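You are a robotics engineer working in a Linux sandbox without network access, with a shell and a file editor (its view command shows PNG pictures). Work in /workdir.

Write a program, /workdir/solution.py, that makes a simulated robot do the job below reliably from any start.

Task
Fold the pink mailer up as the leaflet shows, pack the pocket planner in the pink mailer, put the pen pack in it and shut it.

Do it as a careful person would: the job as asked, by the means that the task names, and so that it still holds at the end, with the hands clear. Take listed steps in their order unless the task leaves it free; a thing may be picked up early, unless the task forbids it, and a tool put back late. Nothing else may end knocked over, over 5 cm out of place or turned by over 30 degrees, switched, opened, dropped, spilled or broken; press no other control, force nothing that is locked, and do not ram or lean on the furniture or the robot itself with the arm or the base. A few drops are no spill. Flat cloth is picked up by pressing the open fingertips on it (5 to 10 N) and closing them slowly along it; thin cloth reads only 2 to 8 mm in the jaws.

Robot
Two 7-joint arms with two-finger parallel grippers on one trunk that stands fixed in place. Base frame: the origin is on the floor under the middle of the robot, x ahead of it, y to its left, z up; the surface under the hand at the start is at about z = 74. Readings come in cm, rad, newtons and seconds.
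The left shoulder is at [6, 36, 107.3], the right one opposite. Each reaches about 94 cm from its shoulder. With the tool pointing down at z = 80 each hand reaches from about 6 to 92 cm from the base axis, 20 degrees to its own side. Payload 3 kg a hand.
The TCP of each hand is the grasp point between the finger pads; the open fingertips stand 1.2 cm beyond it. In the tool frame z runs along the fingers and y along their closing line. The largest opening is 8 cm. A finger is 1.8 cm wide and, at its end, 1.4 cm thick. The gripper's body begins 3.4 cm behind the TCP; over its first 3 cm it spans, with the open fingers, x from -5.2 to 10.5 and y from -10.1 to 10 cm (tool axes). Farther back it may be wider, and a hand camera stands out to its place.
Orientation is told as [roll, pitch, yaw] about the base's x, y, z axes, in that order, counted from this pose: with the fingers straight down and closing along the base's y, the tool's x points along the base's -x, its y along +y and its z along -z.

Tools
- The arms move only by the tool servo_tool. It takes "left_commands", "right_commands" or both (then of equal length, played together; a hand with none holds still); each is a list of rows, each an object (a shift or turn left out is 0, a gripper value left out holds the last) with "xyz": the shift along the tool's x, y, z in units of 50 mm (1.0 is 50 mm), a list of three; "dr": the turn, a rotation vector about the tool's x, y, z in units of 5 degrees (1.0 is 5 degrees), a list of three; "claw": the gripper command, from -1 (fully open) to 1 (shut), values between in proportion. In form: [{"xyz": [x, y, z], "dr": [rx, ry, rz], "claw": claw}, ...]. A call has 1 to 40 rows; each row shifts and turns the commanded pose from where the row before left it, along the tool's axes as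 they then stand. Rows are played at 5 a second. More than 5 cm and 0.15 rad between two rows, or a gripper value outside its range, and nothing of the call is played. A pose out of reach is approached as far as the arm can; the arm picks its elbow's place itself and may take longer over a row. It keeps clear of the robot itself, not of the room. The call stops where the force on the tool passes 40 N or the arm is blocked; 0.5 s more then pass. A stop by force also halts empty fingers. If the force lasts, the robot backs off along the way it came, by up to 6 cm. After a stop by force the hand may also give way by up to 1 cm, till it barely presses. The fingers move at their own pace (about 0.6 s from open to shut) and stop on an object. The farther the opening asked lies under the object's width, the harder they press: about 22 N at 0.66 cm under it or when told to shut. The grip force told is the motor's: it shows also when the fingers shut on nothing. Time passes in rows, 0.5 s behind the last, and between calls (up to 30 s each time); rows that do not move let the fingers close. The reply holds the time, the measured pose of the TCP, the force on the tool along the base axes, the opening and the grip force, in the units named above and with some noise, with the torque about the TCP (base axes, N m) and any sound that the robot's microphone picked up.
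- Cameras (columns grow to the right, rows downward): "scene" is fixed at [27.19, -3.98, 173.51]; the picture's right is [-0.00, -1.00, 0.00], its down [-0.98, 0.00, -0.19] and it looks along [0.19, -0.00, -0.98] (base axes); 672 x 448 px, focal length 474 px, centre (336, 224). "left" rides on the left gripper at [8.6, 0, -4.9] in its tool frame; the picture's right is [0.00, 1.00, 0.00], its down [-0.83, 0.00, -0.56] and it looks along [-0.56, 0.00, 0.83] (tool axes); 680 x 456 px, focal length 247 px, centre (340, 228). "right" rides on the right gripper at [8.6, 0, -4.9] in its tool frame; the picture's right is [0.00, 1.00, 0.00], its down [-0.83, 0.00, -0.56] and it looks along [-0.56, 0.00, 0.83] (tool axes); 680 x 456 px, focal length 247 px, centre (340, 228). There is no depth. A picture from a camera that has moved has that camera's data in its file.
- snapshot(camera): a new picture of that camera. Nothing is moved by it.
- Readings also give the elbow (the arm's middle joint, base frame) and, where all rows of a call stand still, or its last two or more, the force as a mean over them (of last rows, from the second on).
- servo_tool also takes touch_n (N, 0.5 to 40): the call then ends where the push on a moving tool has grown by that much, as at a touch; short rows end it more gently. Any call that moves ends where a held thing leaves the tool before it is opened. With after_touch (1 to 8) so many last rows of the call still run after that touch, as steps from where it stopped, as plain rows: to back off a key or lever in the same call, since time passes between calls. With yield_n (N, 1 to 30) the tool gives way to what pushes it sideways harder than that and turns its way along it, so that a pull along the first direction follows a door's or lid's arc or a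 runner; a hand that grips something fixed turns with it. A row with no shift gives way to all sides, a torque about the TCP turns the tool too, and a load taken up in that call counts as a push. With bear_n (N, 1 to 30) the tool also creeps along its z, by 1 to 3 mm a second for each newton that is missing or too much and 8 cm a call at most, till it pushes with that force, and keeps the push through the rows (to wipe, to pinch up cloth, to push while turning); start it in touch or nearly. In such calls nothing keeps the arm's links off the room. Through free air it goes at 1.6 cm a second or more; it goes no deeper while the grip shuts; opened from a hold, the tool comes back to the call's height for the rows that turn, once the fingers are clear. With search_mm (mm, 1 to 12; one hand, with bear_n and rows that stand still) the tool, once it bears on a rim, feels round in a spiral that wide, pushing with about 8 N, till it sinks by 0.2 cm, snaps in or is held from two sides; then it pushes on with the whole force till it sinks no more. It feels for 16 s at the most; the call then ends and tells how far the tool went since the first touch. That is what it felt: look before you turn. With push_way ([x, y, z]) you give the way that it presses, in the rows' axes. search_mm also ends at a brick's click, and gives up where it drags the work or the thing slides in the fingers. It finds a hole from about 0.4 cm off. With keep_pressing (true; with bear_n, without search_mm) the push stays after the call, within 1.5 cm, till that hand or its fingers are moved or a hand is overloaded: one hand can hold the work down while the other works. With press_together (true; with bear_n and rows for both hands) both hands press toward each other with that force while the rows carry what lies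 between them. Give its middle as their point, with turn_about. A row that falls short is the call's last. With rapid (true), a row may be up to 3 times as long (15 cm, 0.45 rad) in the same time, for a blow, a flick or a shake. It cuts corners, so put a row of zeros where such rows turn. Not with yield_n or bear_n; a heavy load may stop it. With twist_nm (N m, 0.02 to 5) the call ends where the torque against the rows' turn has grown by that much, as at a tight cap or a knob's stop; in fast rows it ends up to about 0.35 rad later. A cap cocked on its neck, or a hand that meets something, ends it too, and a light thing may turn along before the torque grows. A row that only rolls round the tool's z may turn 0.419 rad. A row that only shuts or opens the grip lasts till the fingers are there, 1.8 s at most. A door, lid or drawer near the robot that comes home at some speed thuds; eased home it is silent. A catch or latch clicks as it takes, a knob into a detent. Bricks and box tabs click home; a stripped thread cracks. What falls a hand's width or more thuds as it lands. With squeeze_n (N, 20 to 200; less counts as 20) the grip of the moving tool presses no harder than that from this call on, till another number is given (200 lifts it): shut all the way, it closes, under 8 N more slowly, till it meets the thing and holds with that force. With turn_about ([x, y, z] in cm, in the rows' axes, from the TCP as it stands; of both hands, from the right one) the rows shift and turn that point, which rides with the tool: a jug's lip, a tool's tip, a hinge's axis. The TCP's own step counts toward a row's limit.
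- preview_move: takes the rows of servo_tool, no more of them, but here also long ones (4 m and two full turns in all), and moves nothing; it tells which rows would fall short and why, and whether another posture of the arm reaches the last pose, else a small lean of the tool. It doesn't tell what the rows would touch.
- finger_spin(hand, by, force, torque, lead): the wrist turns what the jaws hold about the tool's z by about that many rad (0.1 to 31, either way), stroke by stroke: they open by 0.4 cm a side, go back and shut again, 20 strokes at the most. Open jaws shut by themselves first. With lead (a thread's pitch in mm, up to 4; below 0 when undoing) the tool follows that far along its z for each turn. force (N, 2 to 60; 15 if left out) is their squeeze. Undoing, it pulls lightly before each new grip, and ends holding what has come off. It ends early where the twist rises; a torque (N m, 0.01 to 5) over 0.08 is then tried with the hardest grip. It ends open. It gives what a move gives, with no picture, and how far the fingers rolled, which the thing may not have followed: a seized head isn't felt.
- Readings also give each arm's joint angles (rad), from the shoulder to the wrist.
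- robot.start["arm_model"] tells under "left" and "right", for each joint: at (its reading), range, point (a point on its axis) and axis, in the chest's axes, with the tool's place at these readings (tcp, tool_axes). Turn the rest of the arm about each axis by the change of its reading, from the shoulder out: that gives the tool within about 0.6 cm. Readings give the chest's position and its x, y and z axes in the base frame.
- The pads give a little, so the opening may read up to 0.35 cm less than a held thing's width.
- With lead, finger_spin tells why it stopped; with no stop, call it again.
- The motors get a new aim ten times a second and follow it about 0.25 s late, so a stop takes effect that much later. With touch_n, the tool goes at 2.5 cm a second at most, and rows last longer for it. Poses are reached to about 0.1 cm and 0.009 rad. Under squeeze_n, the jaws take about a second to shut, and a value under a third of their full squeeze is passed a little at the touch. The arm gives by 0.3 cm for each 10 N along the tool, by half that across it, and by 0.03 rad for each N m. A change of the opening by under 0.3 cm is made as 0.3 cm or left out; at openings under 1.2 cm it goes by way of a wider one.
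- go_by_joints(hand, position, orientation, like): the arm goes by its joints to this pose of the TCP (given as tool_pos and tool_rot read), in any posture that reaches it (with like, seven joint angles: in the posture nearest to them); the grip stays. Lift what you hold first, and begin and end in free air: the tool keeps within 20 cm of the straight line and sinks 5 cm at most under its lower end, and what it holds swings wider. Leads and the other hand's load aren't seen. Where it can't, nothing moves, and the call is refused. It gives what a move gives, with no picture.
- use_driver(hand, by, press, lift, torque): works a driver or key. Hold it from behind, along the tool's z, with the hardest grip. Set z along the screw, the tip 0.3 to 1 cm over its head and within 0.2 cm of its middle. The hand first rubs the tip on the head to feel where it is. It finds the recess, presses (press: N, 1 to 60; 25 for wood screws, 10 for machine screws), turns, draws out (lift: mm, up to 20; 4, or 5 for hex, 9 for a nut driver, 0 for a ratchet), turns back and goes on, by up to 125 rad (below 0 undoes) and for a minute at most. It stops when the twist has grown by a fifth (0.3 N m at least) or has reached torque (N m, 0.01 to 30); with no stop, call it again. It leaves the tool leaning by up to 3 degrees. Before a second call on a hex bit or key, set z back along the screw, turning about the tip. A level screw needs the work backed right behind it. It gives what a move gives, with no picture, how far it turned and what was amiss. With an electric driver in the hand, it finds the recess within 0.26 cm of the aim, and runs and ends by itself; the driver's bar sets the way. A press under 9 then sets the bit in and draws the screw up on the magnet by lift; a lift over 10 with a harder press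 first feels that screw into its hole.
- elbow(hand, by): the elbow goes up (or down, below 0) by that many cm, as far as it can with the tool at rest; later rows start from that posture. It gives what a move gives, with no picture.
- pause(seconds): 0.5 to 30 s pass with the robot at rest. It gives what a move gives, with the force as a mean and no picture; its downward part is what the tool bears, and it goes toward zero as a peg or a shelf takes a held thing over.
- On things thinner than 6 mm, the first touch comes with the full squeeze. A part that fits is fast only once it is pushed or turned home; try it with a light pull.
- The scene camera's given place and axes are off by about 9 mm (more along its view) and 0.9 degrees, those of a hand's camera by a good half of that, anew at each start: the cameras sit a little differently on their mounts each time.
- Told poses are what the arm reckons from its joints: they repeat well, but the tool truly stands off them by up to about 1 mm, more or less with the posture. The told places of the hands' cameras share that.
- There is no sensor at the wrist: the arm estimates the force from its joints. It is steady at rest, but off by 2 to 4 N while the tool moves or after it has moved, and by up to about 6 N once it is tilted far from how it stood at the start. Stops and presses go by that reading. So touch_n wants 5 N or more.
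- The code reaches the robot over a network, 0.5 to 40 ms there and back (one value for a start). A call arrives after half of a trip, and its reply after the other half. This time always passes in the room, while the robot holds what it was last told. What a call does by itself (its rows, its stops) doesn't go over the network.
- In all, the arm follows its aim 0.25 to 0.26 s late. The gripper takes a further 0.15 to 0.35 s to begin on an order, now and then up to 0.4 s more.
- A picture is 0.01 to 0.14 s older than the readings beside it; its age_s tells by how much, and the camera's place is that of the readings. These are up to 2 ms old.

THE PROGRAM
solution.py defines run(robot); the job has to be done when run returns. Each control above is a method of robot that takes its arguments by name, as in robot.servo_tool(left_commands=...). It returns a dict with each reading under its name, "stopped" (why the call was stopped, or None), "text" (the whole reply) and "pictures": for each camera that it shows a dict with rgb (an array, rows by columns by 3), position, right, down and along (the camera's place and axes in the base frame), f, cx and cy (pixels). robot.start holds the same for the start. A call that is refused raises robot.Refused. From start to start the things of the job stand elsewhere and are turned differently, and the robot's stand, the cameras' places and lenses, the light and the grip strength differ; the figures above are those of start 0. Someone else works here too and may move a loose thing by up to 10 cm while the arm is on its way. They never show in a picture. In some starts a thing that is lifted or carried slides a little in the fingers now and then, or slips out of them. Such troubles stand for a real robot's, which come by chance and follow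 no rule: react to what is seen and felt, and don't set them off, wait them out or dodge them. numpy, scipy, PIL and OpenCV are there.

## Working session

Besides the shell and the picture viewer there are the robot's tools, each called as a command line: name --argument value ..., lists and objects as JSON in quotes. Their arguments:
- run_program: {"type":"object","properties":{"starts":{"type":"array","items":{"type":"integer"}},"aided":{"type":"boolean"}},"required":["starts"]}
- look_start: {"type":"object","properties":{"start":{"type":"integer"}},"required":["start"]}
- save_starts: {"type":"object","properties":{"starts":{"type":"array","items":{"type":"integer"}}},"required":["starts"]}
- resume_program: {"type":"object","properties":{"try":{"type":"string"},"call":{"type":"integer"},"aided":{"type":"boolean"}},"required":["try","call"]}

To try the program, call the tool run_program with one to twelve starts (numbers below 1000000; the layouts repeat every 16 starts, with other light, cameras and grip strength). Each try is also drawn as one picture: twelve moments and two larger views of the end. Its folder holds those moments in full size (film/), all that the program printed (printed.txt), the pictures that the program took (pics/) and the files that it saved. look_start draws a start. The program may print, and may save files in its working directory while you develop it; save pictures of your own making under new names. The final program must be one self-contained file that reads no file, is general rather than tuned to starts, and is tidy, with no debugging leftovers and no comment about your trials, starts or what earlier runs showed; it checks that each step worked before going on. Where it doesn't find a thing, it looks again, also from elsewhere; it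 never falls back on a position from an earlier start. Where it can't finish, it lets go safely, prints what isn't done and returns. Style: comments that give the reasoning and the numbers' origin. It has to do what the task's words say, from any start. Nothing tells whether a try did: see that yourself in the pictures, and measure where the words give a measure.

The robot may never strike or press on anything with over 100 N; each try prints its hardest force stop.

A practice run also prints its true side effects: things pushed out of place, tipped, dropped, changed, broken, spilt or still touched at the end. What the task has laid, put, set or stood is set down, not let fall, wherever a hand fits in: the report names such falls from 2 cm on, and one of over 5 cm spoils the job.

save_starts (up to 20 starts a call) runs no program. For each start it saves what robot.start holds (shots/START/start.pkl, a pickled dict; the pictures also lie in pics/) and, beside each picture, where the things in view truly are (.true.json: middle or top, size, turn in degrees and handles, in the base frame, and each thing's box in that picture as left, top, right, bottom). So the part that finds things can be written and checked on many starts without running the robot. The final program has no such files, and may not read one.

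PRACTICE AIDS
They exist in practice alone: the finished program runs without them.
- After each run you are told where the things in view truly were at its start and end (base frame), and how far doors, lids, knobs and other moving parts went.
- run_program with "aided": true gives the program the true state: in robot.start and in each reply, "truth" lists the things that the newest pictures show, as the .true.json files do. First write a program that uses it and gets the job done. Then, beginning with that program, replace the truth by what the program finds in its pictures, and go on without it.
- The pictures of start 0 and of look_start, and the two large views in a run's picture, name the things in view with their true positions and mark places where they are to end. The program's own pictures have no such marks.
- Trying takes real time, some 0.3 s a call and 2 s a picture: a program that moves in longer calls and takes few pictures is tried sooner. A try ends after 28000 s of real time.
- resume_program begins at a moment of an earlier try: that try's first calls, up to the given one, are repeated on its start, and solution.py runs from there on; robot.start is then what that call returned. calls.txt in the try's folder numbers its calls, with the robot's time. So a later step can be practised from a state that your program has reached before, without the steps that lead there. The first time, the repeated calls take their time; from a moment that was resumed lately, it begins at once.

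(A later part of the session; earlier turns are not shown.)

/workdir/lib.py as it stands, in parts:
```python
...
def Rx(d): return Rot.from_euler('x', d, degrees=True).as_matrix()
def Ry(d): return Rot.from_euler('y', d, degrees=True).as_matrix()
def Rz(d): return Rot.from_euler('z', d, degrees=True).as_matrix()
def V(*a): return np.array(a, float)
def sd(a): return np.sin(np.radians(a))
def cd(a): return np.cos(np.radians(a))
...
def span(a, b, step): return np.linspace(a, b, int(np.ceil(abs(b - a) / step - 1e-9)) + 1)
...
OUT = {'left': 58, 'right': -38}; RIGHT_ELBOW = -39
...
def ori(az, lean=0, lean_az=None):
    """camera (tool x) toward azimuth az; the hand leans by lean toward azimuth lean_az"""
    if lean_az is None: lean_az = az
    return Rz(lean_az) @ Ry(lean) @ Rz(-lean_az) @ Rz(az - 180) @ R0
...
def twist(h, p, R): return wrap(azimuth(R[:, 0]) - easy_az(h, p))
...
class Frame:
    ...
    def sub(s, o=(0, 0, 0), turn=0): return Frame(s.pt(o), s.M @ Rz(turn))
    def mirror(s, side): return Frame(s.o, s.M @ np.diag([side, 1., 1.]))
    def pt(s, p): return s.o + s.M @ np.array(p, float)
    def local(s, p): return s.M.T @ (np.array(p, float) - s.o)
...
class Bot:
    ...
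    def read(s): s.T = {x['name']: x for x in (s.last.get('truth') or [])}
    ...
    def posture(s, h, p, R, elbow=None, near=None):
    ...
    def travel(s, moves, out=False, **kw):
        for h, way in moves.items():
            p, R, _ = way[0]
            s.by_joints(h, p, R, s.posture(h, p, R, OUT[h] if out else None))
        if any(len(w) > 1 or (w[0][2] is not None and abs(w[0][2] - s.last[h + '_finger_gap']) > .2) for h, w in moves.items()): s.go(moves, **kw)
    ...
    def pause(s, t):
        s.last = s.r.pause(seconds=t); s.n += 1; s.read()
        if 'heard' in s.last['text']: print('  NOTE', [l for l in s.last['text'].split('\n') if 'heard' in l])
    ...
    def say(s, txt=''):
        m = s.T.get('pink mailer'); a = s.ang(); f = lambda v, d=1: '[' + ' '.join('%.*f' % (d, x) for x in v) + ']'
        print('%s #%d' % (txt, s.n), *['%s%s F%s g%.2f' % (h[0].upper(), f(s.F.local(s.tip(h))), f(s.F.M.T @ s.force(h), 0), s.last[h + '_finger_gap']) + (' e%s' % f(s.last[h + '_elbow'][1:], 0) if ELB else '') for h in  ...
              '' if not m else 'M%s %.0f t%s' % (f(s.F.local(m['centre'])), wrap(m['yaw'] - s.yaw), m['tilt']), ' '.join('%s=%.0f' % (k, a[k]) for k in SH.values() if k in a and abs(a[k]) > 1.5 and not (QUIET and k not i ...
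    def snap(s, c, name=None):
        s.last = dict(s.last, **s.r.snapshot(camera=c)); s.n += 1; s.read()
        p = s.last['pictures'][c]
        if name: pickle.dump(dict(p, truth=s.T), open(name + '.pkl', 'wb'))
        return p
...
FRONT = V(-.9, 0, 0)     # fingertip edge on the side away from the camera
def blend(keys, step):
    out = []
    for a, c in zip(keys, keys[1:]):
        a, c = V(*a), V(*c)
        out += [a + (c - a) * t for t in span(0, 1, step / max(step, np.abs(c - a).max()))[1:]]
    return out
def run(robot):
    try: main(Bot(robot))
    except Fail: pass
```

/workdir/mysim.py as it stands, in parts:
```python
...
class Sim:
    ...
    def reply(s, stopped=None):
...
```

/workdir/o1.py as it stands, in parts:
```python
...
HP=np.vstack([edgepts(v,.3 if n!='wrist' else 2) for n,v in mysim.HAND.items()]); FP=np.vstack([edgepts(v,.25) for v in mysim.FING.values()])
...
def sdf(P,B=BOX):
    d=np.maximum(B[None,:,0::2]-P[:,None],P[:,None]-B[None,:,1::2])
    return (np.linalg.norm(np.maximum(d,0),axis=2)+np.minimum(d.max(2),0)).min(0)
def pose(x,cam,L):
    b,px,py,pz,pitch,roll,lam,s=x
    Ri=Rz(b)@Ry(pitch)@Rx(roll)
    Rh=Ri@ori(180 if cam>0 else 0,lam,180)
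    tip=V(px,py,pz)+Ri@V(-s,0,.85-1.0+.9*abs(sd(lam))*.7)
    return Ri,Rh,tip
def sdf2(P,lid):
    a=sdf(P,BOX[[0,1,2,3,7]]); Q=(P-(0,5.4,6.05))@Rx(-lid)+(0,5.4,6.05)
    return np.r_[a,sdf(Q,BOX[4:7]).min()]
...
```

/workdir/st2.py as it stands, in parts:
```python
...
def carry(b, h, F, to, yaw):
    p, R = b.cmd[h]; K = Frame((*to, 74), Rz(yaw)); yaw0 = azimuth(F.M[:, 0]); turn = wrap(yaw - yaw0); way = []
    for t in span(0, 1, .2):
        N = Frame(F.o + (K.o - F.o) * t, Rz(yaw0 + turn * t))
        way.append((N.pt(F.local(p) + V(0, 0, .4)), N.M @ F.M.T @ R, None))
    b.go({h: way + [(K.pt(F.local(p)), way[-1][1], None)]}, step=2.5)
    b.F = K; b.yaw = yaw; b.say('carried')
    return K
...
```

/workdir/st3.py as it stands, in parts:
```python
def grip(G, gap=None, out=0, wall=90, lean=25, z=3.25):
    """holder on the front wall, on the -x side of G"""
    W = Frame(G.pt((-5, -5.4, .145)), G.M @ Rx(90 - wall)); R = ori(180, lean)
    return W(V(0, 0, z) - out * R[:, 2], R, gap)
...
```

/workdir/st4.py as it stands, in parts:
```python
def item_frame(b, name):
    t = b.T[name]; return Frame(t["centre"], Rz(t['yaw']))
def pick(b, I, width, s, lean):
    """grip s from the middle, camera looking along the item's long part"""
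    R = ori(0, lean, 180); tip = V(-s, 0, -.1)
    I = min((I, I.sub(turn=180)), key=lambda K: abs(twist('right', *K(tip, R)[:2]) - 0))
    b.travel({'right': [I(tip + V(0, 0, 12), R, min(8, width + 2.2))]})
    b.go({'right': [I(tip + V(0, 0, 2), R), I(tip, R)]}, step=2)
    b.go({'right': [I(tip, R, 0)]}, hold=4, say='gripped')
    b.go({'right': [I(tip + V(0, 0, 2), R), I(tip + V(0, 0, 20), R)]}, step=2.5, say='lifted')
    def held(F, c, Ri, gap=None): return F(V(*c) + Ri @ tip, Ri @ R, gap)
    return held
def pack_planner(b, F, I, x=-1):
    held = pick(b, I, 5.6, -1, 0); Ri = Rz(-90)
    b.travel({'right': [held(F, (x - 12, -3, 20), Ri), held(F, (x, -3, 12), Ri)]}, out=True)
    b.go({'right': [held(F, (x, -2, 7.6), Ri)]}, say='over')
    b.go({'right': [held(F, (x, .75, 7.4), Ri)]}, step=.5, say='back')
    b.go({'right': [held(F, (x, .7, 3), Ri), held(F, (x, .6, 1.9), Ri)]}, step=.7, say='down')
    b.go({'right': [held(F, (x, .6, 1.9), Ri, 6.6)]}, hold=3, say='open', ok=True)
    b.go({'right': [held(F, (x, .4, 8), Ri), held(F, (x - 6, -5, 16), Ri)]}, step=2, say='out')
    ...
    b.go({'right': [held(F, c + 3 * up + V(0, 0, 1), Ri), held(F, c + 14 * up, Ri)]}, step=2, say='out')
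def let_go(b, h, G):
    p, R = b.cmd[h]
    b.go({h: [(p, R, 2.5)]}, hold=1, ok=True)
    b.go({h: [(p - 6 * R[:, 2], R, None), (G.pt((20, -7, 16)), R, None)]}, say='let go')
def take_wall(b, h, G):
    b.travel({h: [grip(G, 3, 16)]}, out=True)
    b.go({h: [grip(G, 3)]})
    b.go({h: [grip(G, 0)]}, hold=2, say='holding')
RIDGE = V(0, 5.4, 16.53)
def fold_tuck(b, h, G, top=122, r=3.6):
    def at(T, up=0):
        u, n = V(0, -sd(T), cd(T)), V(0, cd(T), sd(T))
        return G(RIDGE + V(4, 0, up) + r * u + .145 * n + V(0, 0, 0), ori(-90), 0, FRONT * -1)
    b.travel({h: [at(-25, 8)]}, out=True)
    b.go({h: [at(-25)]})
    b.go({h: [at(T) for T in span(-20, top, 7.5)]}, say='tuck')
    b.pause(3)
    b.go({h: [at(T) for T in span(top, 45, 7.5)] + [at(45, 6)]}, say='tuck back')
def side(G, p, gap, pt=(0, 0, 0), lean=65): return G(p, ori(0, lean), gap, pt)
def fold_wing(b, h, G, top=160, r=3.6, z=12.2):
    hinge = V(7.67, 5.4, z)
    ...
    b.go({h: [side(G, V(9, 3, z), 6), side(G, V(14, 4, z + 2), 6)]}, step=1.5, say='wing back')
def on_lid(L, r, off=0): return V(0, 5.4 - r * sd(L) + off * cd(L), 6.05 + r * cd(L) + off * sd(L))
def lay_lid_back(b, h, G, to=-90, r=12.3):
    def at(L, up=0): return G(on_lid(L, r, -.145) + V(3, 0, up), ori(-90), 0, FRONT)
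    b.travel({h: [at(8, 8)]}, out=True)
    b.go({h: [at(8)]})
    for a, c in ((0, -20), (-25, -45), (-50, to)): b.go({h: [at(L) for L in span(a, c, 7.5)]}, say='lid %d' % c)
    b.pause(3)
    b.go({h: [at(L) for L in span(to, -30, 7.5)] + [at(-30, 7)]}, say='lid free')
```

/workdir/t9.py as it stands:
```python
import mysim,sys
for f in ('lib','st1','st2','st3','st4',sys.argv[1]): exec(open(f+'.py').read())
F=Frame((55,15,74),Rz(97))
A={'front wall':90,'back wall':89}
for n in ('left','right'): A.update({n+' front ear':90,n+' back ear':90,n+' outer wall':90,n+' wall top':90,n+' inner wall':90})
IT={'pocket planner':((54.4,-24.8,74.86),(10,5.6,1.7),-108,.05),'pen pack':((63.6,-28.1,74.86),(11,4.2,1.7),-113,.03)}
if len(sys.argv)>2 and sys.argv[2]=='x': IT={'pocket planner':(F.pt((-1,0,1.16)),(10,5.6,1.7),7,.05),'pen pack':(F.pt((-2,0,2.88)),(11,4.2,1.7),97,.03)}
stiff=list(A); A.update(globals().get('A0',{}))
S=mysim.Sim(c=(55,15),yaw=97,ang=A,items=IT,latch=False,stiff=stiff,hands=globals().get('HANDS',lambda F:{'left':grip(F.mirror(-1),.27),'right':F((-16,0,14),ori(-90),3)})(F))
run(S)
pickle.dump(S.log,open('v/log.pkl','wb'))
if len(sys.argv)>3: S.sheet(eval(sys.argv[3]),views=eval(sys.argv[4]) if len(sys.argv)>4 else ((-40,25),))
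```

resume_program --try "067_start1" --call 152 --aided true

```text
start 1: the program ran to its end; ended at 414 s after 12 calls; force stops 0; side effects: order box front is still touched; picture: runs/071_start1/film.png
truly, at the start (base frame, cm): pink mailer middle [54.0, 7.7, 74.1], turned 6.0 degrees; pocket planner middle [54.4, -24.8, 75.2], turned -108.0 degrees; pink mailer inside top [54.0, 8.1, 74.3], turned 6.0 degrees; pen pack middle [63.6, -28.1, 75.2], turned -113.0 degrees; pink mailer back wall middle [53.1, 16.1, 74.1], turned to -0.0 degrees (shut 90.0, open 0.0); pink mailer lid middle [52.2, 24.2, 74.1], turned to -0.0 degrees (shut 90.0, open 0.0); pink mailer left back ear middle [42.3, 14.7, 74.1], turned to 0.0 degrees (shut 90.0, open 0.0); pink mailer right back ear middle [63.9, 17.1, 74.1], turned to 0.0 degrees (shut 90.0, open 0.0); pink mailer left lid wing middle [42.4, 23.2, 74.1], turned to 0.0 degrees (shut 90.0, open 0.0); pink mailer right lid wing middle [62.0, 25.3, 74.1], turned to 0.0 degrees (shut 90.0, open 0.0); pink mailer left outer wall middle [42.3, 6.4, 74.1], turned to -0.0 degrees (shut 90.0, open 0.0); pink mailer tuck flap middle [51.3, 32.0, 74.1], turned to -0.0 degrees (shut 90.0, open 0.0); pink mailer right outer wall middle [65.8, 9.1, 74.1], turned to -0.0 degrees (shut 90.0, open 0.0); pink mailer left wall top middle [39.0, 6.1, 74.1], turned to 0.0 degrees (shut 90.0, open 0.0); pink mailer front wall middle [54.9, -0.5, 74.1], turned to 0.0 degrees (shut 90.0, open 0.0); pink mailer right wall top middle [69.0, 9.4, 74.1], turned to 0.0 degrees (shut 90.0, open 0.0)
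truly, at the end (base frame, cm): pink mailer middle [55.0, 10.0, 74.2], turned 90.0 degrees; pocket planner middle [54.4, -24.8, 75.2], turned -108.0 degrees; pink mailer inside top [54.6, 10.0, 74.4], turned 90.0 degrees; pen pack middle [63.6, -28.1, 75.2], turned -113.0 degrees; pink mailer front wall middle [60.4, 10.0, 77.2], turned to 89.2 degrees (shut 90.0, open 0.0); pink mailer right inner wall middle [54.9, 18.1, 77.3], turned to 88.8 degrees (shut 90.0, open 0.0); pink mailer right wall top middle [54.9, 18.5, 80.2], turned to 90.5 degrees (shut 90.0, open 0.0); pink mailer right outer wall middle [54.9, 18.8, 77.2], turned to 89.5 degrees (shut 90.0, open 0.0); pink mailer right back ear middle [51.8, 18.5, 77.1], turned to 89.5 degrees (shut 90.0, open 0.0); pink mailer back wall middle [49.5, 10.0, 77.1], turned to 89.2 degrees (shut 90.0, open 0.0); pink mailer tuck flap middle [39.1, 9.9, 88.1], turned to -0.9 degrees (shut 90.0, open 0.0); pink mailer left inner wall middle [54.9, 1.8, 77.3], turned to 91.8 degrees (shut 90.0, open 0.0); pink mailer left wall top middle [54.9, 1.4, 80.1], turned to 87.5 degrees (shut 90.0, open 0.0); pink mailer left outer wall middle [54.9, 1.1, 77.2], turned to 89.5 degrees (shut 90.0, open 0.0); pink mailer lid middle [45.3, 10.0, 83.3], turned to -50.1 degrees (shut 90.0, open 0.0); pink mailer right lid wing middle [45.2, 19.8, 83.3], turned to -1.1 degrees (shut 90.0, open 0.0)
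truly, parts that move: pink mailer back wall turns from 90 (shut) to 0 (open) degrees: -0 at the start, -0 to 89.4 on the way, 89.2 at the end; pink mailer lid turns from 90 (shut) to 0 (open) degrees: -0 at the start, -85.9 to -0 on the way, -50.1 at the end; pink mailer left back ear turns from 90 (shut) to 0 (open) degrees: 0 at the start, 0 to 0 on the way, 0 at the end; pink mailer right back ear turns from 90 (shut) to 0 (open) degrees: 0 at the start, 0 to 89.5 on the way, 89.5 at the end; pink mailer left lid wing turns from 90 (shut) to 0 (open) degrees: 0 at the start, -3.9 to 0 on the way, -3.9 at the end; pink mailer right lid wing turns from 90 (shut) to 0 (open) degrees: 0 at the start, -1.1 to 0 on the way, -1.1 at the end; pink mailer left outer wall turns from 90 (shut) to 0 (open) degrees: -0 at the start, -0 to 89.5 on the way, 89.5 at the end; pink mailer tuck flap turns from 90 (shut) to 0 (open) degrees: -0 at the start, -0.9 to 1.2 on the way, -0.9 at the end
carried #1 L[4.9 -5.5 3.4] F[0 0 -1] g0.27 R[-10.9 -2.0 14.0] F[0 1 0] g2.31 M[-0.1 -0.0 0.2] 1 t0 lW=-4
lid -20 #5 L[4.9 -5.4 3.5] F[1 2 0] g0.27 R[-3.0 8.6 17.7] F[-1 -2 1] g0.00 M[0.0 0.0 0.3] 0 t1 L=-13 lW=-4
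lid -45 #6 L[4.9 -5.4 3.5] F[1 2 0] g0.27 R[-3.0 13.1 14.9] F[1 -0 1] g0.00 M[0.0 0.0 0.3] 0 t1 B=86 L=-38 lW=-4
lid -90 #7 L[4.9 -5.4 3.5] F[1 1 0] g0.27 R[-3.0 16.8 6.2] F[0 -0 2] g0.00 M[0.0 0.0 0.3] 0 t1 L=-86 lW=-4
lid free #9 L[4.9 -5.4 3.4] F[1 0 -1] g0.27 R[-3.0 10.4 23.7] F[-0 0 -1] g0.00 M[0.0 0.0 0.2] 0 t1 L=-50 lW=-4
 #10 L[4.9 -5.4 3.4] F[1 0 -1] g0.27 R[-3.0 10.4 23.7] F[-0 0 -1] g0.00 M[-0.0 0.1 0.2] 0 t1 L=-50 lW=-4
 #12 L[4.9 -5.4 3.4] F[1 0 -1] g0.27 R[-3.0 10.5 23.7] F[-0 0 -0] g0.00 M[0.0 0.0 0.2] 0 t1 L=-50 lW=-4
```

```bash
cd /workdir; sed -n 40,50p o1.py; cat > o3.py <<'E'
from o1 import *
def hand2(gap): return np.vstack([HP[HP[:,2]>-9][::2],FP+(0,gap/2,0),(FP+(0,gap/2,0))*(1,-1,1)])
def go(L,W,base,m,lid,bmax,op=.6):
    Hc=hand2(W+op); IP=np.array([(a*L/2,c*W/2,d*.85) for a in(-1,1) for c in(-1,1) for d in(-1,1)])
    def parts(x):
        Ri,Rh,tip=pose(x,1,L); I=IP@Ri.T+x[1:4]; flat=IP@Rz(x[0]).T+x[1:4]
        return sdf2(Hc@Rh.T+tip,lid),sdf(I).min(),I[:,2].min()-base,min(5.25-flat[:,1].max(),4.9+flat[:,1].min(),7.5-abs(flat[:,0]).max())
    def f(x):
        a,c,d,e=parts(x)
        return x[3]-base-.85+30*(max(0,m-a.min())+max(0,m-c)+max(0,.15-d)+max(0,.7-e))+.003*(abs(x[4])+abs(x[5])+abs(x[6]))
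    r=differential_evolution(f,[(-bmax,bmax),(-2,2),(-2,2),(1,7),(0,25),(0,25),(-25,22),(0,L/2-1.2)],maxiter=120,popsize=10,seed=1,tol=1e-3,polish=False)
    a,c,d,e=parts(r.x); print(L,m,lid,'drop %.2f'%(r.x[3]-base-.85),'b,x,y,z,pitch,roll,lam,s',np.round(r.x,1),'clear',np.round(a,1),'%.1f low %.1f flat %.1f'%(c,d,e),flush=True)
for a in eval(sys.argv[1]): go(*a)
E
(timeout 500 python o3.py "[(10,5.6,.29,.25,46,25),(10,5.6,.29,.25,46,.1),(10,5.6,.29,.1,46,25)]" &  timeout 500 python o3.py "[(11,4.2,2,.3,46,.1),(11,4.2,2,.3,46,20),(10,5.6,.29,.25,56,25)]"; wait)
```

```text
    for k,v in fix.items(): bd[k]=v
    r=differential_evolution(f,bd,maxiter=150,popsize=10,seed=1,tol=1e-3,polish=False)
    a,c,d,e=parts(r.x); print(L,cam,m,lid,'drop %.2f'%(r.x[3]-base-.85),'b,x,y,z,pitch,roll,lam,s',np.round(r.x,1),'clear',np.round(a,1),'%.1f low %.1f flat %.1f'%(c,d,e),flush=True)
if __name__=='__main__':
    for a in eval(sys.argv[1]): solve(*a)
11 0.3 46 drop 0.62 b,x,y,z,pitch,roll,lam,s [-0.   0.6  0.8  3.5  0.  13.6 -0.   2.1] clear [0.3 0.7 3.  4.9 2.4 0.3] 1.9 low 0.2 flat 1.4
10 0.25 46 drop 2.00 b,x,y,z,pitch,roll,lam,s [ 3.6  0.   0.6  3.1 17.8  8.  18.8  3.8] clear [0.3 0.4 3.3 7.3 3.7 0.3] 0.4 low 0.2 flat 1.5
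11 0.3 46 drop 0.63 b,x,y,z,pitch,roll,lam,s [ 1.1  0.5  0.9  3.5  0.  13.8  0.3  3.4] clear [0.3 0.6 3.3 6.1 2.4 0.3] 1.9 low 0.2 flat 1.4
10 0.25 46 drop 2.01 b,x,y,z,pitch,roll,lam,s [-0.  -0.4  0.4  3.1 17.7  8.2 16.8  3.8] clear [0.3 0.3 2.7 7.7 3.7 0.3] 0.4 low 0.2 flat 2.0
10 0.25 56 drop 1.78 b,x,y,z,pitch,roll,lam,s [-11.5  -0.5  -0.3   2.9  16.8   4.1  14.9   3.7] clear [0.3 0.3 1.9 7.3 3.7 0.3] 0.5 low 0.2 flat 0.8
10 0.1 46 drop 1.94 b,x,y,z,pitch,roll,lam,s [ 5.9  0.6  0.9  3.1 16.   8.6 18.9  3.6] clear [0.1 0.2 3.8 6.7 3.4 0.2] 0.5 low 0.2 flat 1.1
```

```bash
cd /workdir; python - <<'E'
s=open('st4.py').read()
a=s.index("def pick("); c=s.index("def let_go(")
s=s[:a]+'''def pick(b, I, width, s, lean):
    """grip s from the middle, camera outboard"""
    R = ori(180, lean); tip = V(-s, 0, -.1 + .5 * sd(lean))
    I = min((I, I.sub(turn=180)), key=lambda K: abs(twist('right', *K(tip, R)[:2]) - 0))
    b.travel({'right': [I(tip + V(0, 0, 14), R, min(8, width + 2.2))]})
    b.go({'right': [I(tip + V(0, 0, 2), R), I(tip, R)]}, step=2)
    b.go({'right': [I(tip, R, 0)]}, hold=4, say='gripped')
    b.go({'right': [I(tip + V(0, 0, 2), R), I(tip + V(0, 0, 16), R)]}, step=2.5, say='lifted')
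    def held(F, c, Ri, gap=None): return F(V(*c) + Ri @ tip, Ri @ R, gap)
    return held
def pack(b, F, I, width, s, c, pitch, roll):
    held = pick(b, I, width, s, pitch); Ri = Ry(pitch) @ Rx(roll); c = V(*c); up = Rx(roll)[:, 2]
    b.travel({'right': [held(F, c + 13 * up + V(-2, 0, 0), Ri), held(F, c + 6 * up, Ri)]}, out=True)
    b.go({'right': [held(F, c + 2 * up, Ri), held(F, c, Ri)]}, step=.8, say='in')
    b.go({'right': [held(F, c, Ri, width + .7)]}, hold=4, say='open', ok=True)
    b.go({'right': [held(F, c + 3 * up, Ri), held(F, c + 14 * up + V(-2, 0, 0), Ri)]}, step=2, say='out')
'''+s[c:]
a=s.index("def fold_tuck("); c=s.index("def side(")
s=s[:a]+'''def fold_tuck(b, h, G, top=122, r=3.6):
    def at(p): return G(p + V(3, 0, 0), ori(-90), 0, -FRONT)
    def edge(L): return on_lid(L, 15.78) + V(0, .15, -1.6)
    def face(T): return on_lid(2, 10.48) + r * V(0, -sd(T), cd(T)) + .145 * V(0, cd(T), sd(T))
    b.travel({h: [at(edge(-65) + V(0, 0, 10)), at(edge(-65))]}, out=True)
    b.go({h: [at(edge(L)) for L in span(-60, 0, 7.5)]}, say='lid up')
    b.go({h: [at(face(T)) for T in span(10, 60, 7.5)]}, say='tuck')
    b.go({h: [at(face(T)) for T in span(67, top, 7.5)]}, say='tuck')
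    b.pause(2)
    b.go({h: [at(face(T)) for T in span(top, 45, 7.5)] + [at(face(45) + V(0, 0, 6))]}, say='tuck back')
'''+s[c:]
open('st4.py','w').write(s)
s=open('t9.py').read()
s=s.replace("run(S)","exec(open('t9b.py').read())\nrun(S)").replace("F=Frame((55,15,74),Rz(97))","C0,Y0=globals().get('SITE0',((55,15),97)); F=Frame((*C0,74),Rz(Y0))").replace("c=(55,15),yaw=97","c=C0,yaw=Y0").replace(",7,.05)",",Y0,.05)").replace(",97,.03)",",Y0,.03)").replace("F.pt((-1,0,1.16))","F.pt((0,.4,1.16))").replace("F.pt((-2,0,2.88))","F.pt((0,.6,2.88))")
open('t9.py','w').write(s)
open('t9b.py','w').write("_b=Bot(S)\nfor h in H: S.q[h]=_b.posture(h,*S.cmd[h],OUT[h])\nS.warn={}; S.start=S.reply()\n")
E
cat > e31.py <<'E'
SITE0=((55,10),90); A0={'lid':-50}
def HANDS(F): return {'left':grip(F.mirror(-1),.27),'right':F((-3,10.5,23.7),ori(-90),0)}
def main(b):
    F = b.F = Frame((55, 10, 74), Rz(90)); b.yaw = 90; G = F.mirror(-1)
    for n, q in (('pocket planner', (5.6, 3.8, (0, .45, 3.05), 17, 8)), ('pen pack', (4.2, 3.3, (.3, .8, 3.6), 0, 13.5))):
        b.travel({'right': [(V(58, -26, 100), ori(-90, 25), 8)]}); b.snap('right')
        pack(b, F, item_frame(b, n), *q); b.snap('right')
        for n in ('pocket planner', 'pen pack'):
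            if n in b.T: print(n, F.local(b.T[n]['centre']), b.T[n]['yaw'] - b.yaw, b.T[n]['tilt'])
    fold_tuck(b, 'right', G); b.snap('left'); b.say()
E
python t9.py e31 | cut -c1-200 ; cat lib.py st1.py st2.py st3.py st4.py e31.py > solution.py
```

```text
gripped #8 L[5.0 -5.4 3.4] F[-0 0 -0] g0.28 R[-38.5 1.7 0.9] F[-0 -0 0] g5.57 M[-0.0 -0.0 0.1] -0 t0 L=-53
lifted #9 L[5.0 -5.4 3.4] F[-0 0 -0] g0.28 R[-38.5 1.7 16.9] F[-0 0 -0] g5.57 M[-0.0 -0.0 0.1] -0 t0 L=-53
  NOTE 12 touch {left box|pocket planner  32.7}
  NOTE 13 touch {left box|pocket planner  22.9, pocket planner|right box  1.4} WARN {hands 1.7}
in #13 L[5.0 -5.4 3.4] F[0 -0 -0] g0.29 R[-3.6 0.4 4.2] F[0 0 -0] g5.58 M[0.0 0.0 0.1] -0 t0 L=-53
  NOTE 14  WARN {hands 1.7}
open #14 L[5.0 -5.4 3.4] F[0 -0 -0] g0.29 R[-3.6 0.4 4.2] F[0 0 0] g6.30 M[0.0 0.0 0.1] -0 t0 L=-53
  NOTE 15  WARN {hands 1.7}
out #15 L[5.0 -5.4 3.4] F[0 -0 -0] g0.29 R[-5.6 -1.5 18.1] F[-0 -0 0] g6.30 M[0.0 0.0 0.1] -0 t0 L=-53
pocket planner [-0.11  0.19  1.15] -189.64067024742906 0
pen pack [-38.69  -9.3    0.85] -208.09117038571358 0
gripped #24 L[5.0 -5.4 3.4] F[0 -0 -0] g0.29 R[-41.7 -7.8 0.8] F[-0 0 1] g4.17 M[0.0 -0.0 0.1] -0 t0 L=-53
lifted #25 L[5.0 -5.4 3.4] F[0 -0 -0] g0.29 R[-41.7 -7.8 16.7] F[-0 0 -0] g4.17 M[0.0 -0.0 0.1] -0 t0 L=-53
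  NOTE 28 touch {left box|pen pack  14.5}
  NOTE 29 touch {left box|pen pack  8.8, pen pack|right box  2.8} WARN {hands 1.0}
in #29 L[5.0 -5.4 3.4] F[-0 0 0] g0.29 R[-3.0 0.8 3.9] F[1 1 7] g4.30 M[-0.0 -0.0 0.1] 0 t0 L=-53
  NOTE 30  WARN {hands 1.1}
open #30 L[5.0 -5.4 3.4] F[0 0 -0] g0.29 R[-3.0 0.8 3.5] F[-0 0 -0] g4.90 M[-0.0 -0.0 0.1] 0 t0 L=-53
  NOTE 31  WARN {hands 1.1}
out #31 L[5.0 -5.4 3.4] F[0 -0 0] g0.29 R[-5.0 -2.4 17.1] F[-0 -0 0] g4.90 M[-0.0 -0.0 0.1] 0 t0 L=-53
pocket planner [-1.11 -1.57  1.14] -189.10745133293022 0
pen pack [0.12 2.25 2.21] -188.84960735738736 36
  NOTE 36 touch {right mid-1|tuck flap  0.6, right mid1|tuck flap  0}
lid up #36 L[5.0 -5.4 3.4] F[0 -0 0] g0.29 R[-3.0 6.5 20.2] F[-0 0 -0] g-0.14 M[-0.0 -0.0 0.2] 0 t0 T=4
  NOTE 37 touch {left body|right lid wing  1.8}
tuck #37 L[5.0 -5.4 3.4] F[0 -0 0] g0.29 R[-3.0 2.9 18.6] F[0 -0 3] g-0.14 M[-0.0 -0.0 0.1] 0 t0 L=5 T=51
  NOTE 38 touch {left body|right lid wing  0.4, left body|tuck flap  4.0}
tuck #38 L[5.0 -5.4 3.4] F[-0 1 -0] g0.28 R[-3.0 2.7 15.5] F[-1 -3 18] g-0.15 M[-0.0 -0.0 0.1] 0 t0 L=7 T=129
  NOTE 40 touch {left body|tuck flap  4.4}
tuck back #40 L[5.0 -5.4 3.4] F[0 -0 -0] g0.29 R[-3.0 3.5 25.2] F[0 0 0] g-0.14 M[-0.0 -0.0 0.2] 0 t0 L=-6 T=75
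 #41 L[5.0 -5.4 3.4] F[0 -0 -0] g0.29 R[-3.0 3.5 25.2] F[0 0 0] g-0.14 M[-0.0 -0.0 0.2] 0 t0 L=-6 T=75
```

```bash
cd /workdir; python - <<'E'
s=open('st4.py').read()
s=s.replace("up = Rx(roll)[:, 2]","up = V(0, 0, 1)")
s=s.replace("def let_go(",'''def lean_out(b, h, G):
    b.go({h: [grip(G, 1.3)]}, hold=2, ok=True)
    b.go({h: [grip(G.sub((-.2, 0, 0)), 1.3, lean=35, z=4.1)]})
    b.go({h: [grip(G.sub((-.2, 0, 0)), 0, lean=35, z=4.1)]}, hold=3, say='regrip')
def let_go(''')
open('st4.py','w').write(s)
s=open('e31.py').read()
s=s.replace("    for n, q in","    lean_out(b, 'left', G)\n    for n, q in")
open('e31.py','w').write(s)
E
python t9.py e31 | cut -c1-200 | grep -v "^gripped\|^lifted\|^out"; cat lib.py st1.py st2.py st3.py st4.py e31.py > solution.py
```

```text
regrip #3 L[5.2 -5.4 4.2] F[-0 -0 -0] g0.29 R[-3.0 10.5 23.7] F[-0 -0 -0] g-0.14 M[0.0 0.0 0.1] -0 t0 L=-53
in #16 L[5.2 -5.4 4.3] F[0 -0 2] g0.29 R[-3.6 0.4 4.2] F[0 -0 -0] g5.59 M[0.0 0.0 0.1] -0 t0 L=-53
open #17 L[5.2 -5.4 4.3] F[-0 0 2] g0.29 R[-3.6 0.4 4.2] F[0 0 0] g6.30 M[0.0 0.0 0.1] -0 t0 L=-53
pocket planner [-0.23  0.42  1.14] -181.25772894834844 0
pen pack [-38.79  -9.4    0.85] -208.8502437349697 0
in #32 L[5.2 -5.4 4.3] F[-0 0 2] g0.29 R[-3.0 0.8 3.5] F[0 -0 -0] g4.15 M[0.0 0.0 0.1] -0 t0 L=-53
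open #33 L[5.2 -5.4 4.3] F[-0 0 2] g0.29 R[-3.0 0.8 3.5] F[0 -0 0] g4.90 M[0.0 0.0 0.1] -0 t0 L=-53
pocket planner [-0.17  0.42  1.14] -181.0689265841653 0
pen pack [0.26 0.87 2.85] -181.57796964196243 0
  NOTE 39 touch {right mid1|tuck flap  0.4, right mid-1|tuck flap  0.3}
lid up #39 L[5.2 -5.4 4.3] F[0 0 2] g0.29 R[-3.0 6.5 20.2] F[0 0 -0] g-0.14 M[0.0 -0.0 0.2] -0 t0 T=4
  NOTE 40 touch {left body|right lid wing  1.8}
tuck #40 L[5.2 -5.4 4.3] F[0 -1 2] g0.29 R[-3.0 2.9 18.6] F[-0 1 3] g-0.14 M[-0.0 -0.0 0.1] 0 t0 L=8 T=44 rW=-9
  NOTE 41 touch {left body|right lid wing  1.8}
tuck #41 L[5.2 -5.4 4.3] F[0 -0 2] g0.29 R[-3.0 2.7 15.4] F[-0 -3 17] g-0.15 M[-0.0 -0.0 0.1] 0 t0 B=85 L=12 T=138 rW=-4
  NOTE 43 touch {left body|right lid wing  0.4}
tuck back #43 L[5.2 -5.4 4.3] F[-0 -0 1] g0.29 R[-3.0 3.5 25.2] F[0 0 0] g-0.14 M[-0.0 0.0 0.1] -0 t0 T=80
 #44 L[5.2 -5.4 4.3] F[-0 -0 1] g0.29 R[-3.0 3.5 25.2] F[0 0 0] g-0.14 M[-0.0 0.0 0.1] -0 t0 T=80
```

```bash
cd /workdir; sed -i 's/on_lid(2, 10.48)/on_lid(7, 10.48)/; s/def fold_tuck(b, h, G, top=122, r=3.6)/def fold_tuck(b, h, G, top=116, r=3.6)/' st4.py; python t9.py e31 | cut -c1-200 | tail -7; cat lib.py st1.py st2.py st3.py st4.py e31.py > solution.py
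```

```text
  NOTE 40 touch {left body|right lid wing  4.9}
tuck #40 L[5.2 -5.4 4.3] F[1 -1 1] g0.28 R[-3.0 2.0 18.4] F[-1 2 2] g-0.14 M[-0.0 -0.0 0.1] 0 t0 L=10 T=51 rW=-10
  NOTE 41 touch {left body|right lid wing  4.3}
tuck #41 L[5.2 -5.4 4.3] F[0 0 1] g0.29 R[-3.0 1.7 15.4] F[-0 -1 9] g-0.14 M[-0.0 -0.0 0.1] 0 t0 L=12 T=119 rW=-12
  NOTE 43 touch {left body|right lid wing  1.9}
tuck back #43 L[5.2 -5.4 4.3] F[0 -1 1] g0.29 R[-3.0 2.6 25.1] F[-0 0 0] g-0.14 M[-0.0 -0.0 0.1] -0 t0 T=68
 #44 L[5.2 -5.4 4.3] F[0 -1 1] g0.29 R[-3.0 2.6 25.1] F[-0 0 0] g-0.14 M[-0.0 -0.0 0.1] -0 t0 T=68
```

resume_program --try "071_start1" --call 162 --aided true

```text
start 1: the program ran to its end; ended at 473 s after 42 calls; force stops 0; side effects: order box front is still touched; picture: runs/072_start1/film.png
truly, at the start (base frame, cm): pink mailer middle [54.0, 7.7, 74.1], turned 6.0 degrees; pocket planner middle [54.4, -24.8, 75.2], turned -108.0 degrees; pink mailer inside top [54.0, 8.1, 74.3], turned 6.0 degrees; pen pack middle [63.6, -28.1, 75.2], turned -113.0 degrees; pink mailer back wall middle [53.1, 16.1, 74.1], turned to -0.0 degrees (shut 90.0, open 0.0); pink mailer lid middle [52.2, 24.2, 74.1], turned to -0.0 degrees (shut 90.0, open 0.0); pink mailer left back ear middle [42.3, 14.7, 74.1], turned to 0.0 degrees (shut 90.0, open 0.0); pink mailer right back ear middle [63.9, 17.1, 74.1], turned to 0.0 degrees (shut 90.0, open 0.0); pink mailer left lid wing middle [42.4, 23.2, 74.1], turned to 0.0 degrees (shut 90.0, open 0.0); pink mailer right lid wing middle [62.0, 25.3, 74.1], turned to 0.0 degrees (shut 90.0, open 0.0); pink mailer left outer wall middle [42.3, 6.4, 74.1], turned to -0.0 degrees (shut 90.0, open 0.0); pink mailer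 tuck flap middle [51.3, 32.0, 74.1], turned to -0.0 degrees (shut 90.0, open 0.0); pink mailer right outer wall middle [65.8, 9.1, 74.1], turned to -0.0 degrees (shut 90.0, open 0.0); pink mailer left wall top middle [39.0, 6.1, 74.1], turned to 0.0 degrees (shut 90.0, open 0.0); pink mailer front wall middle [54.9, -0.5, 74.1], turned to 0.0 degrees (shut 90.0, open 0.0); pink mailer right wall top middle [69.0, 9.4, 74.1], turned to 0.0 degrees (shut 90.0, open 0.0)
truly, at the end (base frame, cm): pink mailer middle [54.9, 10.0, 74.2], turned 90.0 degrees; pocket planner middle [54.6, 9.4, 75.2], turned -88.0 degrees; pink mailer inside top [54.5, 10.0, 74.3], turned 90.0 degrees; pen pack middle [54.3, 9.9, 76.9], turned -88.0 degrees; pink mailer right wall top middle [54.9, 18.5, 80.1], turned to 89.8 degrees (shut 90.0, open 0.0); pink mailer right inner wall middle [54.9, 18.1, 77.2], turned to 89.5 degrees (shut 90.0, open 0.0); pink mailer front wall middle [60.3, 10.0, 77.1], turned to 90.0 degrees (shut 90.0, open 0.0); pink mailer right outer wall middle [54.9, 18.9, 77.1], turned to 89.5 degrees (shut 90.0, open 0.0); pink mailer tuck flap middle [50.5, 10.0, 93.1], turned to 0.9 degrees (shut 90.0, open 0.0); pink mailer back wall middle [49.5, 10.0, 77.1], turned to 89.1 degrees (shut 90.0, open 0.0); pink mailer right lid wing middle [49.4, 19.8, 85.4], turned to -10.4 degrees (shut 90.0, open 0.0); pink mailer lid middle [49.8, 10.0, 85.3], turned to 5.2 degrees (shut 90.0, open 0.0); pink mailer left inner wall middle [55.0, 1.9, 77.2], turned to 91.7 degrees (shut 90.0, open 0.0); pink mailer left wall top middle [55.0, 1.5, 80.1], turned to 87.6 degrees (shut 90.0, open 0.0); pink mailer left outer wall middle [55.0, 1.1, 77.1], turned to 89.5 degrees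 (shut 90.0, open 0.0); pink mailer left lid wing middle [49.7, 0.1, 85.3], turned to -3.8 degrees (shut 90.0, open 0.0)
truly, parts that move: pink mailer back wall turns from 90 (shut) to 0 (open) degrees: -0 at the start, -0 to 90.7 on the way, 89.1 at the end; pink mailer lid turns from 90 (shut) to 0 (open) degrees: -0 at the start, -85.9 to 31.4 on the way, 5.2 at the end; pink mailer left back ear turns from 90 (shut) to 0 (open) degrees: 0 at the start, 0 to 0 on the way, 0 at the end; pink mailer right back ear turns from 90 (shut) to 0 (open) degrees: 0 at the start, 0 to 89.5 on the way, 89.5 at the end; pink mailer left lid wing turns from 90 (shut) to 0 (open) degrees: 0 at the start, -3.9 to 0 on the way, -3.8 at the end; pink mailer right lid wing turns from 90 (shut) to 0 (open) degrees: 0 at the start, -25.6 to 0 on the way, -10.4 at the end; pink mailer left outer wall turns from 90 (shut) to 0 (open) degrees: -0 at the start, -0 to 89.5 on the way, 89.5 at the end; pink mailer tuck flap turns from 90 (shut) to 0 (open) degrees: -0 at the start, -0.9 to 10.2 on the way, 0.9 at the end
regrip #3 L[5.2 -5.4 4.3] F[-0 0 -2] g0.29 R[-3.0 10.5 23.7] F[-0 1 -0] g0.00 M[-0.0 0.1 0.2] 0 t0 L=-50 lW=-4
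gripped #10 L[5.2 -5.4 4.3] F[-0 -0 -2] g0.29 R[-38.4 1.8 1.3] F[1 1 -1] g5.54 M[-0.0 0.1 0.2] 0 t0 L=-50 lW=-4
lifted #11 L[5.2 -5.4 4.3] F[-0 -0 -2] g0.29 R[-38.4 1.8 17.3] F[0 -1 -2] g5.54 M[-0.0 0.1 0.2] 0 t0 L=-50 lW=-4
in #15 L[5.2 -5.4 4.3] F[-1 1 0] g0.29 R[-3.6 0.5 4.2] F[-0 0 -0] g5.54 M[-0.0 0.1 0.2] 0 t0 L=-50 lW=-4
open #16 L[5.2 -5.4 4.3] F[-1 1 0] g0.29 R[-3.6 0.5 4.2] F[-0 0 0] g6.26 M[-0.0 0.1 0.2] 0 t0 L=-49 lW=-4
out #17 L[5.2 -5.4 4.3] F[-0 1 -0] g0.29 R[-5.7 0.4 18.2] F[-1 1 1] g6.26 M[-0.0 0.1 0.2] 0 t0 L=-49 lW=-4
pocket planner [-0.2  0.6  1.2] -180.0 0
pen pack [-38.1  -8.6   1.2] -203.0 0
gripped #26 L[5.2 -5.4 4.3] F[0 1 -1] g0.29 R[-41.1 -7.3 1.1] F[-0 0 0] g4.05 M[-0.0 0.1 0.2] 0 t0 L=-49 lW=-4
lifted #27 L[5.2 -5.4 4.3] F[0 2 -1] g0.29 R[-41.1 -7.3 17.1] F[-0 1 -2] g4.05 M[-0.0 0.1 0.2] 0 t0 L=-49 lW=-4
in #31 L[5.2 -5.4 4.3] F[-0 2 -2] g0.29 R[-3.0 0.8 3.5] F[-0 1 -1] g4.05 M[-0.0 0.1 0.2] 0 t0 L=-49 lW=-4
open #32 L[5.2 -5.4 4.3] F[-1 2 -2] g0.29 R[-3.0 0.8 3.5] F[-0 1 -1] g4.85 M[-0.0 0.1 0.2] 0 t0 L=-49 lW=-4
out #33 L[5.2 -5.4 4.3] F[-1 2 -2] g0.29 R[-5.0 0.8 17.5] F[0 0 -0] g4.85 M[-0.0 0.1 0.2] 0 t0 L=-49 lW=-4
pocket planner [-0.3  0.6  1.1] -180.0 0
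pen pack [0.2 0.9 2.8] -180.0 0
lid up #37 L[5.2 -5.4 4.3] F[-0 1 -1] g0.29 R[-3.0 6.5 20.2] F[0 2 -1] g0.00 M[-0.0 0.1 0.2] 0 t0 L=-2 lW=-4
tuck #38 L[5.3 -5.5 4.3] F[-0 -3 -2] g0.29 R[-2.9 2.1 18.5] F[-1 6 2] g0.00 M[-0.1 -0.1 0.3] 2 t1 L=21 T=10 lW=-4 rW=-19
tuck #39 L[5.3 -5.5 4.3] F[0 -4 -2] g0.42 R[-2.9 1.7 15.5] F[-3 5 10] g0.00 M[-0.3 -0.3 0.2] 5 t0 B=84 L=31 T=2 lW=-4 rW=-25
tuck back #41 L[5.2 -5.4 4.3] F[-1 1 -1] g0.29 R[-3.1 2.6 25.2] F[-0 -0 -1] g0.00 M[-0.0 0.1 0.2] 0 t0 L=5 rW=-10
 #42 L[5.2 -5.4 4.3] F[-1 1 -1] g0.29 R[-3.1 2.6 25.2] F[-0 -0 -1] g0.00 M[-0.0 0.1 0.2] 0 t0 L=5 rW=-10
```

```bash
cd /workdir; python - <<'E'
s=open('st4.py').read()
s=s[:s.index("def take_wall(")]
s+='''def on_lid(L, r, off=0): return V(0, 5.4 - r * sd(L) + off * cd(L), 6.05 + r * cd(L) + off * sd(L))
def on_tuck(L, T, d, off=0): return on_lid(L, 10.48) + d * V(0, -sd(L + T), cd(L + T)) + off * V(0, cd(L + T), sd(L + T))
def pin(b, h, G, force=20):
    def at(up, out=0): return G((8.95 + out, 0, 6.1 + up), ori(0, 40), 6.2)
    b.travel({h: [at(7, 8), at(.8)]}, out=True)
    b.go({h: [at(-force / 30)]}, step=.3, hold=2, say='pinned')
def unpin(b, h, G):
    b.go({h: [G((9.2, 0, 7.2), ori(0, 40)), G((18, 0, 14), ori(0, 40))]}, step=2.5)
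def fold_wing(b, h, G, top=148):
    def side(x, y, z, gap, pt=(0, 0, 0)): return G((x + .38, y, z), ori(0, 65), gap, pt)
    def push(W, out=0):
        d = np.interp(W, [0, 60, 120], [3.2, 3.4, 3]); z = np.interp(W, [60, 120], [10.2, 11.2]); give = np.interp(W, [0, 40, 70, 90, 120], [0, .7, .5, 0, -.3])
        x, y = 7.67 + d * cd(W) + .145 * sd(W), 5.4 - d * sd(W) + .145 * cd(W) - give
        return side(x + out, y + np.interp(W, [75, 105], [1.4, 0]) + 2.5, z + out / 2, 5)
    b.travel({h: [push(-20, 9), push(-20)]}, out=True)
    b.go({h: [push(W) for W in span(-15, 60, 7.5)]}, say='wing 60')
    b.go({h: [push(W) for W in span(67, 120, 7.5)]}, say='wing 120')
    way = []
    for W in span(120, top, 7):
        front = 5.4 - 3 * sd(W) + .145 * cd(W); back = 5.55
        way.append(side(7.67 + 3 * cd(W) + .145 * sd(W), (front + back) / 2, 11.2, back - front))
    b.go({h: way[:1]}, hold=2, say='pinch', ok=True); b.go({h: way}, hold=2, say='wing', ok=True)
    b.pause(4); b.say()
    b.go({h: [side(6.2, 4, 11.2, 3.4), side(8.5, 3.6, 11.2, 4.5)]}, step=.6, ok=True)
    b.go({h: [side(17, 3.6, 16, 4.5)]}, say='wing back')
def fold_tuck(b, h, G, L1=-90, T1=118):
    def at(L, T, gap=None, out=0): return G(on_tuck(L, T, 2.2 + out) + V(1.5, 0, 0), Rx(L + T) @ ori(0), gap)
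    b.travel({h: [at(0, 0, 4, 8), at(0, 0, 4)]}, out=True)
    b.go({h: [at(0, 0, 0)]}, hold=3, say='tuck held')
    b.go({h: [at(*q) for q in blend([(0, 0), (-45, 50)], 5)]}, say='tuck', ok=True)
    b.go({h: [at(*q) for q in blend([(-45, 50), (L1, T1)], 5)]}, say='tuck', ok=True)
    b.pause(3)
    b.go({h: [at(*q) for q in blend([(L1, T1), (-52, 68)], 5)]}, ok=True)
    b.go({h: [at(-52, 68, 3)]}, hold=2, ok=True)
    b.go({h: [at(-52, 68, 3, 9)]}, say='tuck free')
def raise_lid(b, h, G, top=35):
    def at(L, up=0): return G(on_lid(L, 10.48) + V(3, .15, up - np.interp(L, [-50, 0], [1.2, 2.2])) + V(0, 2.2 * max(0, np.tan(np.radians(L))), 0), ori(-90, -12 * (L < -20)), 0, -FRONT)
    b.travel({h: [at(-68, 12), at(-68)]}, out=True)
    b.go({h: [at(L) for L in span(-60, top, 7.5)]}, say='lid up')
    b.go({h: [at(L) for L in span(top, 0, 10)] + [at(0, 7)]}, say='lid free')
def shut(b, h, G, Tin=112):
    def fork(L, T, up=0, open_=0):
        back, front = on_lid(L, 6.8, .145), on_tuck(L, T, 3.3, .145); d = back - front; tilt = np.degrees(np.arctan2(d[2], d[1]))
        return G((back + front) / 2 + V(1, 0, up) - open_ / 2 * d / np.linalg.norm(d), Rx(tilt) @ ori(0), np.linalg.norm(d) + open_)
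    def lid(L, r=6.8, gap=8, up=0, tilt=0): return G(on_lid(L, r, .145) + V(1, 0, up), Rx(tilt) @ ori(0), gap, V(0, -gap / 2, 0) * 1)
    b.travel({h: [lid(-8, 8, 8, 8), lid(-8, 8, 8)]}, out=True)
    b.go({h: [lid(L, np.interp(L, [0, 30], [8, 6.8]), tilt=np.interp(L, [20, 50], [0, 5])) for L in span(0, 45, 7.5)]}, say='45')
    b.go({h: [fork(L, T) for L, T in blend([(45, 75), (47, 90), (54, Tin)], 4)]}, hold=3, say='squeezed', ok=True)
    b.go({h: [fork(L, Tin - .5 * max(0, L - 62)) for L in span(56, 68, 2)]}, say='entered', ok=True)
    b.go({h: [lid(68, gap=7.5, tilt=12)]}, hold=3, say='let tuck', ok=True)
    b.go({h: [lid(L, gap=7.5, tilt=np.interp(L, [68, 80], [12, 0])) for L in span(71, 92, 3)]}, hold=2, say='down', ok=True)
    b.pause(5); b.say()
    b.go({h: [lid(90, gap=7.5, up=u) for u in (1, 2, 12)]}, say='off')
'''
open('st4.py','w').write(s)
s=open('t9.py').read()
s=s.replace("latch=False,","latch=False,muf=float(__import__('os').environ.get('MU',1)),")
open('t9.py','w').write(s)
E
cat > e32.py <<'E'
def main(b):
    F = b.F = Frame((55, 15, 74), Rz(97)); b.yaw = 97
    b.go({'right': [F((-24, 0, 18), ori(-90))]})
    F = carry(b, 'left', F, (55, 10), 90); G = F.mirror(-1)
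    fold_wing(b, 'right', G); b.snap('left'); b.say()
    pin(b, 'right', G); let_go(b, 'left', F)
    fold_wing(b, 'left', F); b.snap('left'); b.say()
    pin(b, 'left', F); unpin(b, 'right', G)
    fold_tuck(b, 'right', G); b.snap('right'); b.say()
E
MU=.5 python t9.py e32 x | cut -c1-200
```

```text
  ELBOW 1 [ 28.48 -42.13 130.19]
carried #2 L[5.0 -5.4 3.4] F[0 -0 -0] g0.29 R[-18.8 -2.9 18.0] F[0 0 0] g3.00 M[-0.0 -0.0 0.1] 0 t0 
  JOINTS 3 right [-0.58  0.24  0.85  2.57  1.55  0.91 -2.7 ] [-0.58  0.24  0.85  2.57  1.55  0.91 -2.7 ] [ 20.15 -37.83 136.68] None 0.00  WARN {elbow -42.1}
  NOTE 5 touch {left lid wing|right mid-1  0.5, left body|right lid wing  1.3}
wing 60 #5 L[5.0 -5.4 3.4] F[1 -1 0] g0.29 R[-9.9 5.9 10.2] F[-1 1 -0] g4.98 M[0.0 -0.1 0.2] 0 t0 L=4 lW=61
  NOTE 6 touch {left body|right lid wing  0.9}
wing 120 #6 L[5.1 -5.4 3.4] F[3 0 1] g0.28 R[-6.8 5.5 11.2] F[-3 0 -0] g5.00 M[0.1 0.1 0.2] -1 t1 lW=113
pinch #7 L[5.1 -5.4 3.4] F[3 -1 1] g0.29 R[-6.7 4.2 11.2] F[-3 1 -0] g2.87 M[0.1 0.0 0.2] -0 t1 lW=115
wing #8 L[5.1 -5.4 3.4] F[5 -1 1] g0.28 R[-5.7 4.6 11.2] F[-5 1 0] g1.94 M[0.1 0.0 0.3] -1 t1 L=2 lW=142
 #9 L[5.1 -5.4 3.4] F[4 -1 1] g0.29 R[-5.7 4.6 11.2] F[-4 1 0] g1.95 M[0.1 0.0 0.2] -1 t1 lW=143
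wing back #11 L[5.0 -5.4 3.4] F[0 0 1] g0.29 R[-17.4 3.6 16.0] F[-0 -0 0] g4.50 M[0.0 0.0 0.2] -0 t0 lW=84
 #12 L[5.0 -5.4 3.4] F[0 0 1] g0.29 R[-17.4 3.6 16.0] F[-0 -0 0] g4.50 M[0.0 0.0 0.2] -0 t0 lW=84
pinned #15 L[5.0 -5.4 3.4] F[-0 -0 0] g0.29 R[-9.0 -0.0 5.7] F[-2 -1 7] g6.19 M[0.0 -0.0 0.1] -0 t0 lW=84
let go #17 L[19.5 -7.0 14.9] F[0 -0 0] g2.50 R[-9.0 -0.0 5.6] F[-2 -1 5] g6.19 M[0.2 -0.0 0.1] -0 t0 lW=84
  NOTE 19 touch {left mid1|right lid wing  0.1}
  NOTE 20 touch {left mid1|right lid wing  1.4, left body|right lid wing  4.9}
wing 60 #20 L[9.9 5.9 10.2] F[3 1 1] g4.98 R[-9.0 0.0 5.6] F[-2 0 3] g6.19 M[0.7 -1.2 0.2] -7 t0 L=11 lW=84 rW=17
  NOTE 21 touch {left body|right lid wing  4.2}
wing 120 #21 L[6.9 5.6 11.3] F[9 3 3] g4.94 R[-9.1 0.0 5.9] F[-6 2 11] g6.17 M[-0.2 -1.3 0.7] -5 t3 L=24 lO=98 lW=101 rW=30
  NOTE 22 touch {left body|right lid wing  2.6}
pinch #22 L[6.7 4.1 11.2] F[2 0 1] g2.81 R[-9.0 -0.0 5.8] F[-3 1 9] g6.19 M[0.2 -1.5 0.1] -7 t0 L=23 lO=95 lW=85 rW=44
  NOTE 23 touch {left body|right lid wing  3.3, left mid1|lid  1.9}
wing #23 L[5.6 4.6 11.2] F[2 0 1] g1.85 R[-9.0 0.0 5.7] F[-2 1 6] g6.19 M[0.3 -1.2 0.1] -5 t0 L=21 lW=84 rW=61
 #24 L[5.6 4.6 11.2] F[2 0 0] g1.86 R[-9.0 0.0 5.6] F[-2 1 5] g6.19 M[0.3 -1.2 0.1] -5 t0 L=21 lW=84 rW=61
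  NOTE 25 touch {left mid1|lid  2.6, left body|right lid wing  1.1}
wing back #26 L[17.4 3.6 16.0] F[0 -0 0] g4.50 R[-9.0 -0.0 5.5] F[-1 0 2] g6.20 M[1.3 -2.7 0.1] -14 t0 L=7 lW=84 rW=32
 #27 L[17.4 3.6 16.0] F[0 -0 0] g4.50 R[-9.0 -0.0 5.5] F[-1 0 2] g6.20 M[1.3 -2.7 0.1] -14 t0 L=7 lW=84 rW=32
  NOTE 29 touch {left box|right lid wing  4.7}
  NOTE 30 touch {left box|right lid wing  8.5}
pinned #30 L[9.0 0.0 6.6] F[5 0 29] g6.20 R[-9.0 -0.0 5.6] F[-2 0 3] g6.20 M[0.5 -1.2 0.1] -6 t0 L=23 lW=87 rW=68
  NOTE 31 touch {left box|right lid wing  5.5}
  JOINTS 32 right [-0.17  0.53  1.11  1.82 -0.53  1.13 -0.44] [-0.17  0.53  1.11  1.82 -0.53  1.13 -0.44] [ 26.08 -31.87 132.73] None 0.01 touch {left box|right lid wing  46.2}
  NOTE 33 STOP limit force in row 3 (right)
FAIL #33 L[9.0 0.0 5.4] F[-0 -0 -0] g6.20 R[-1.5 5.4 21.4] F[0 -1 5] g3.99 M[-2.2 4.8 0.1] -46 t0 L=16 T=-22 lW=84 rW=50
[[np.float64(-0.9631714208721808), np.float64(0.9131818046573632), np.float64(1.014672036045517), np.float64(2.3800383176578417), np.float64(-0.16864638922819902), np.float64(0.2851433468870228), np.f
```

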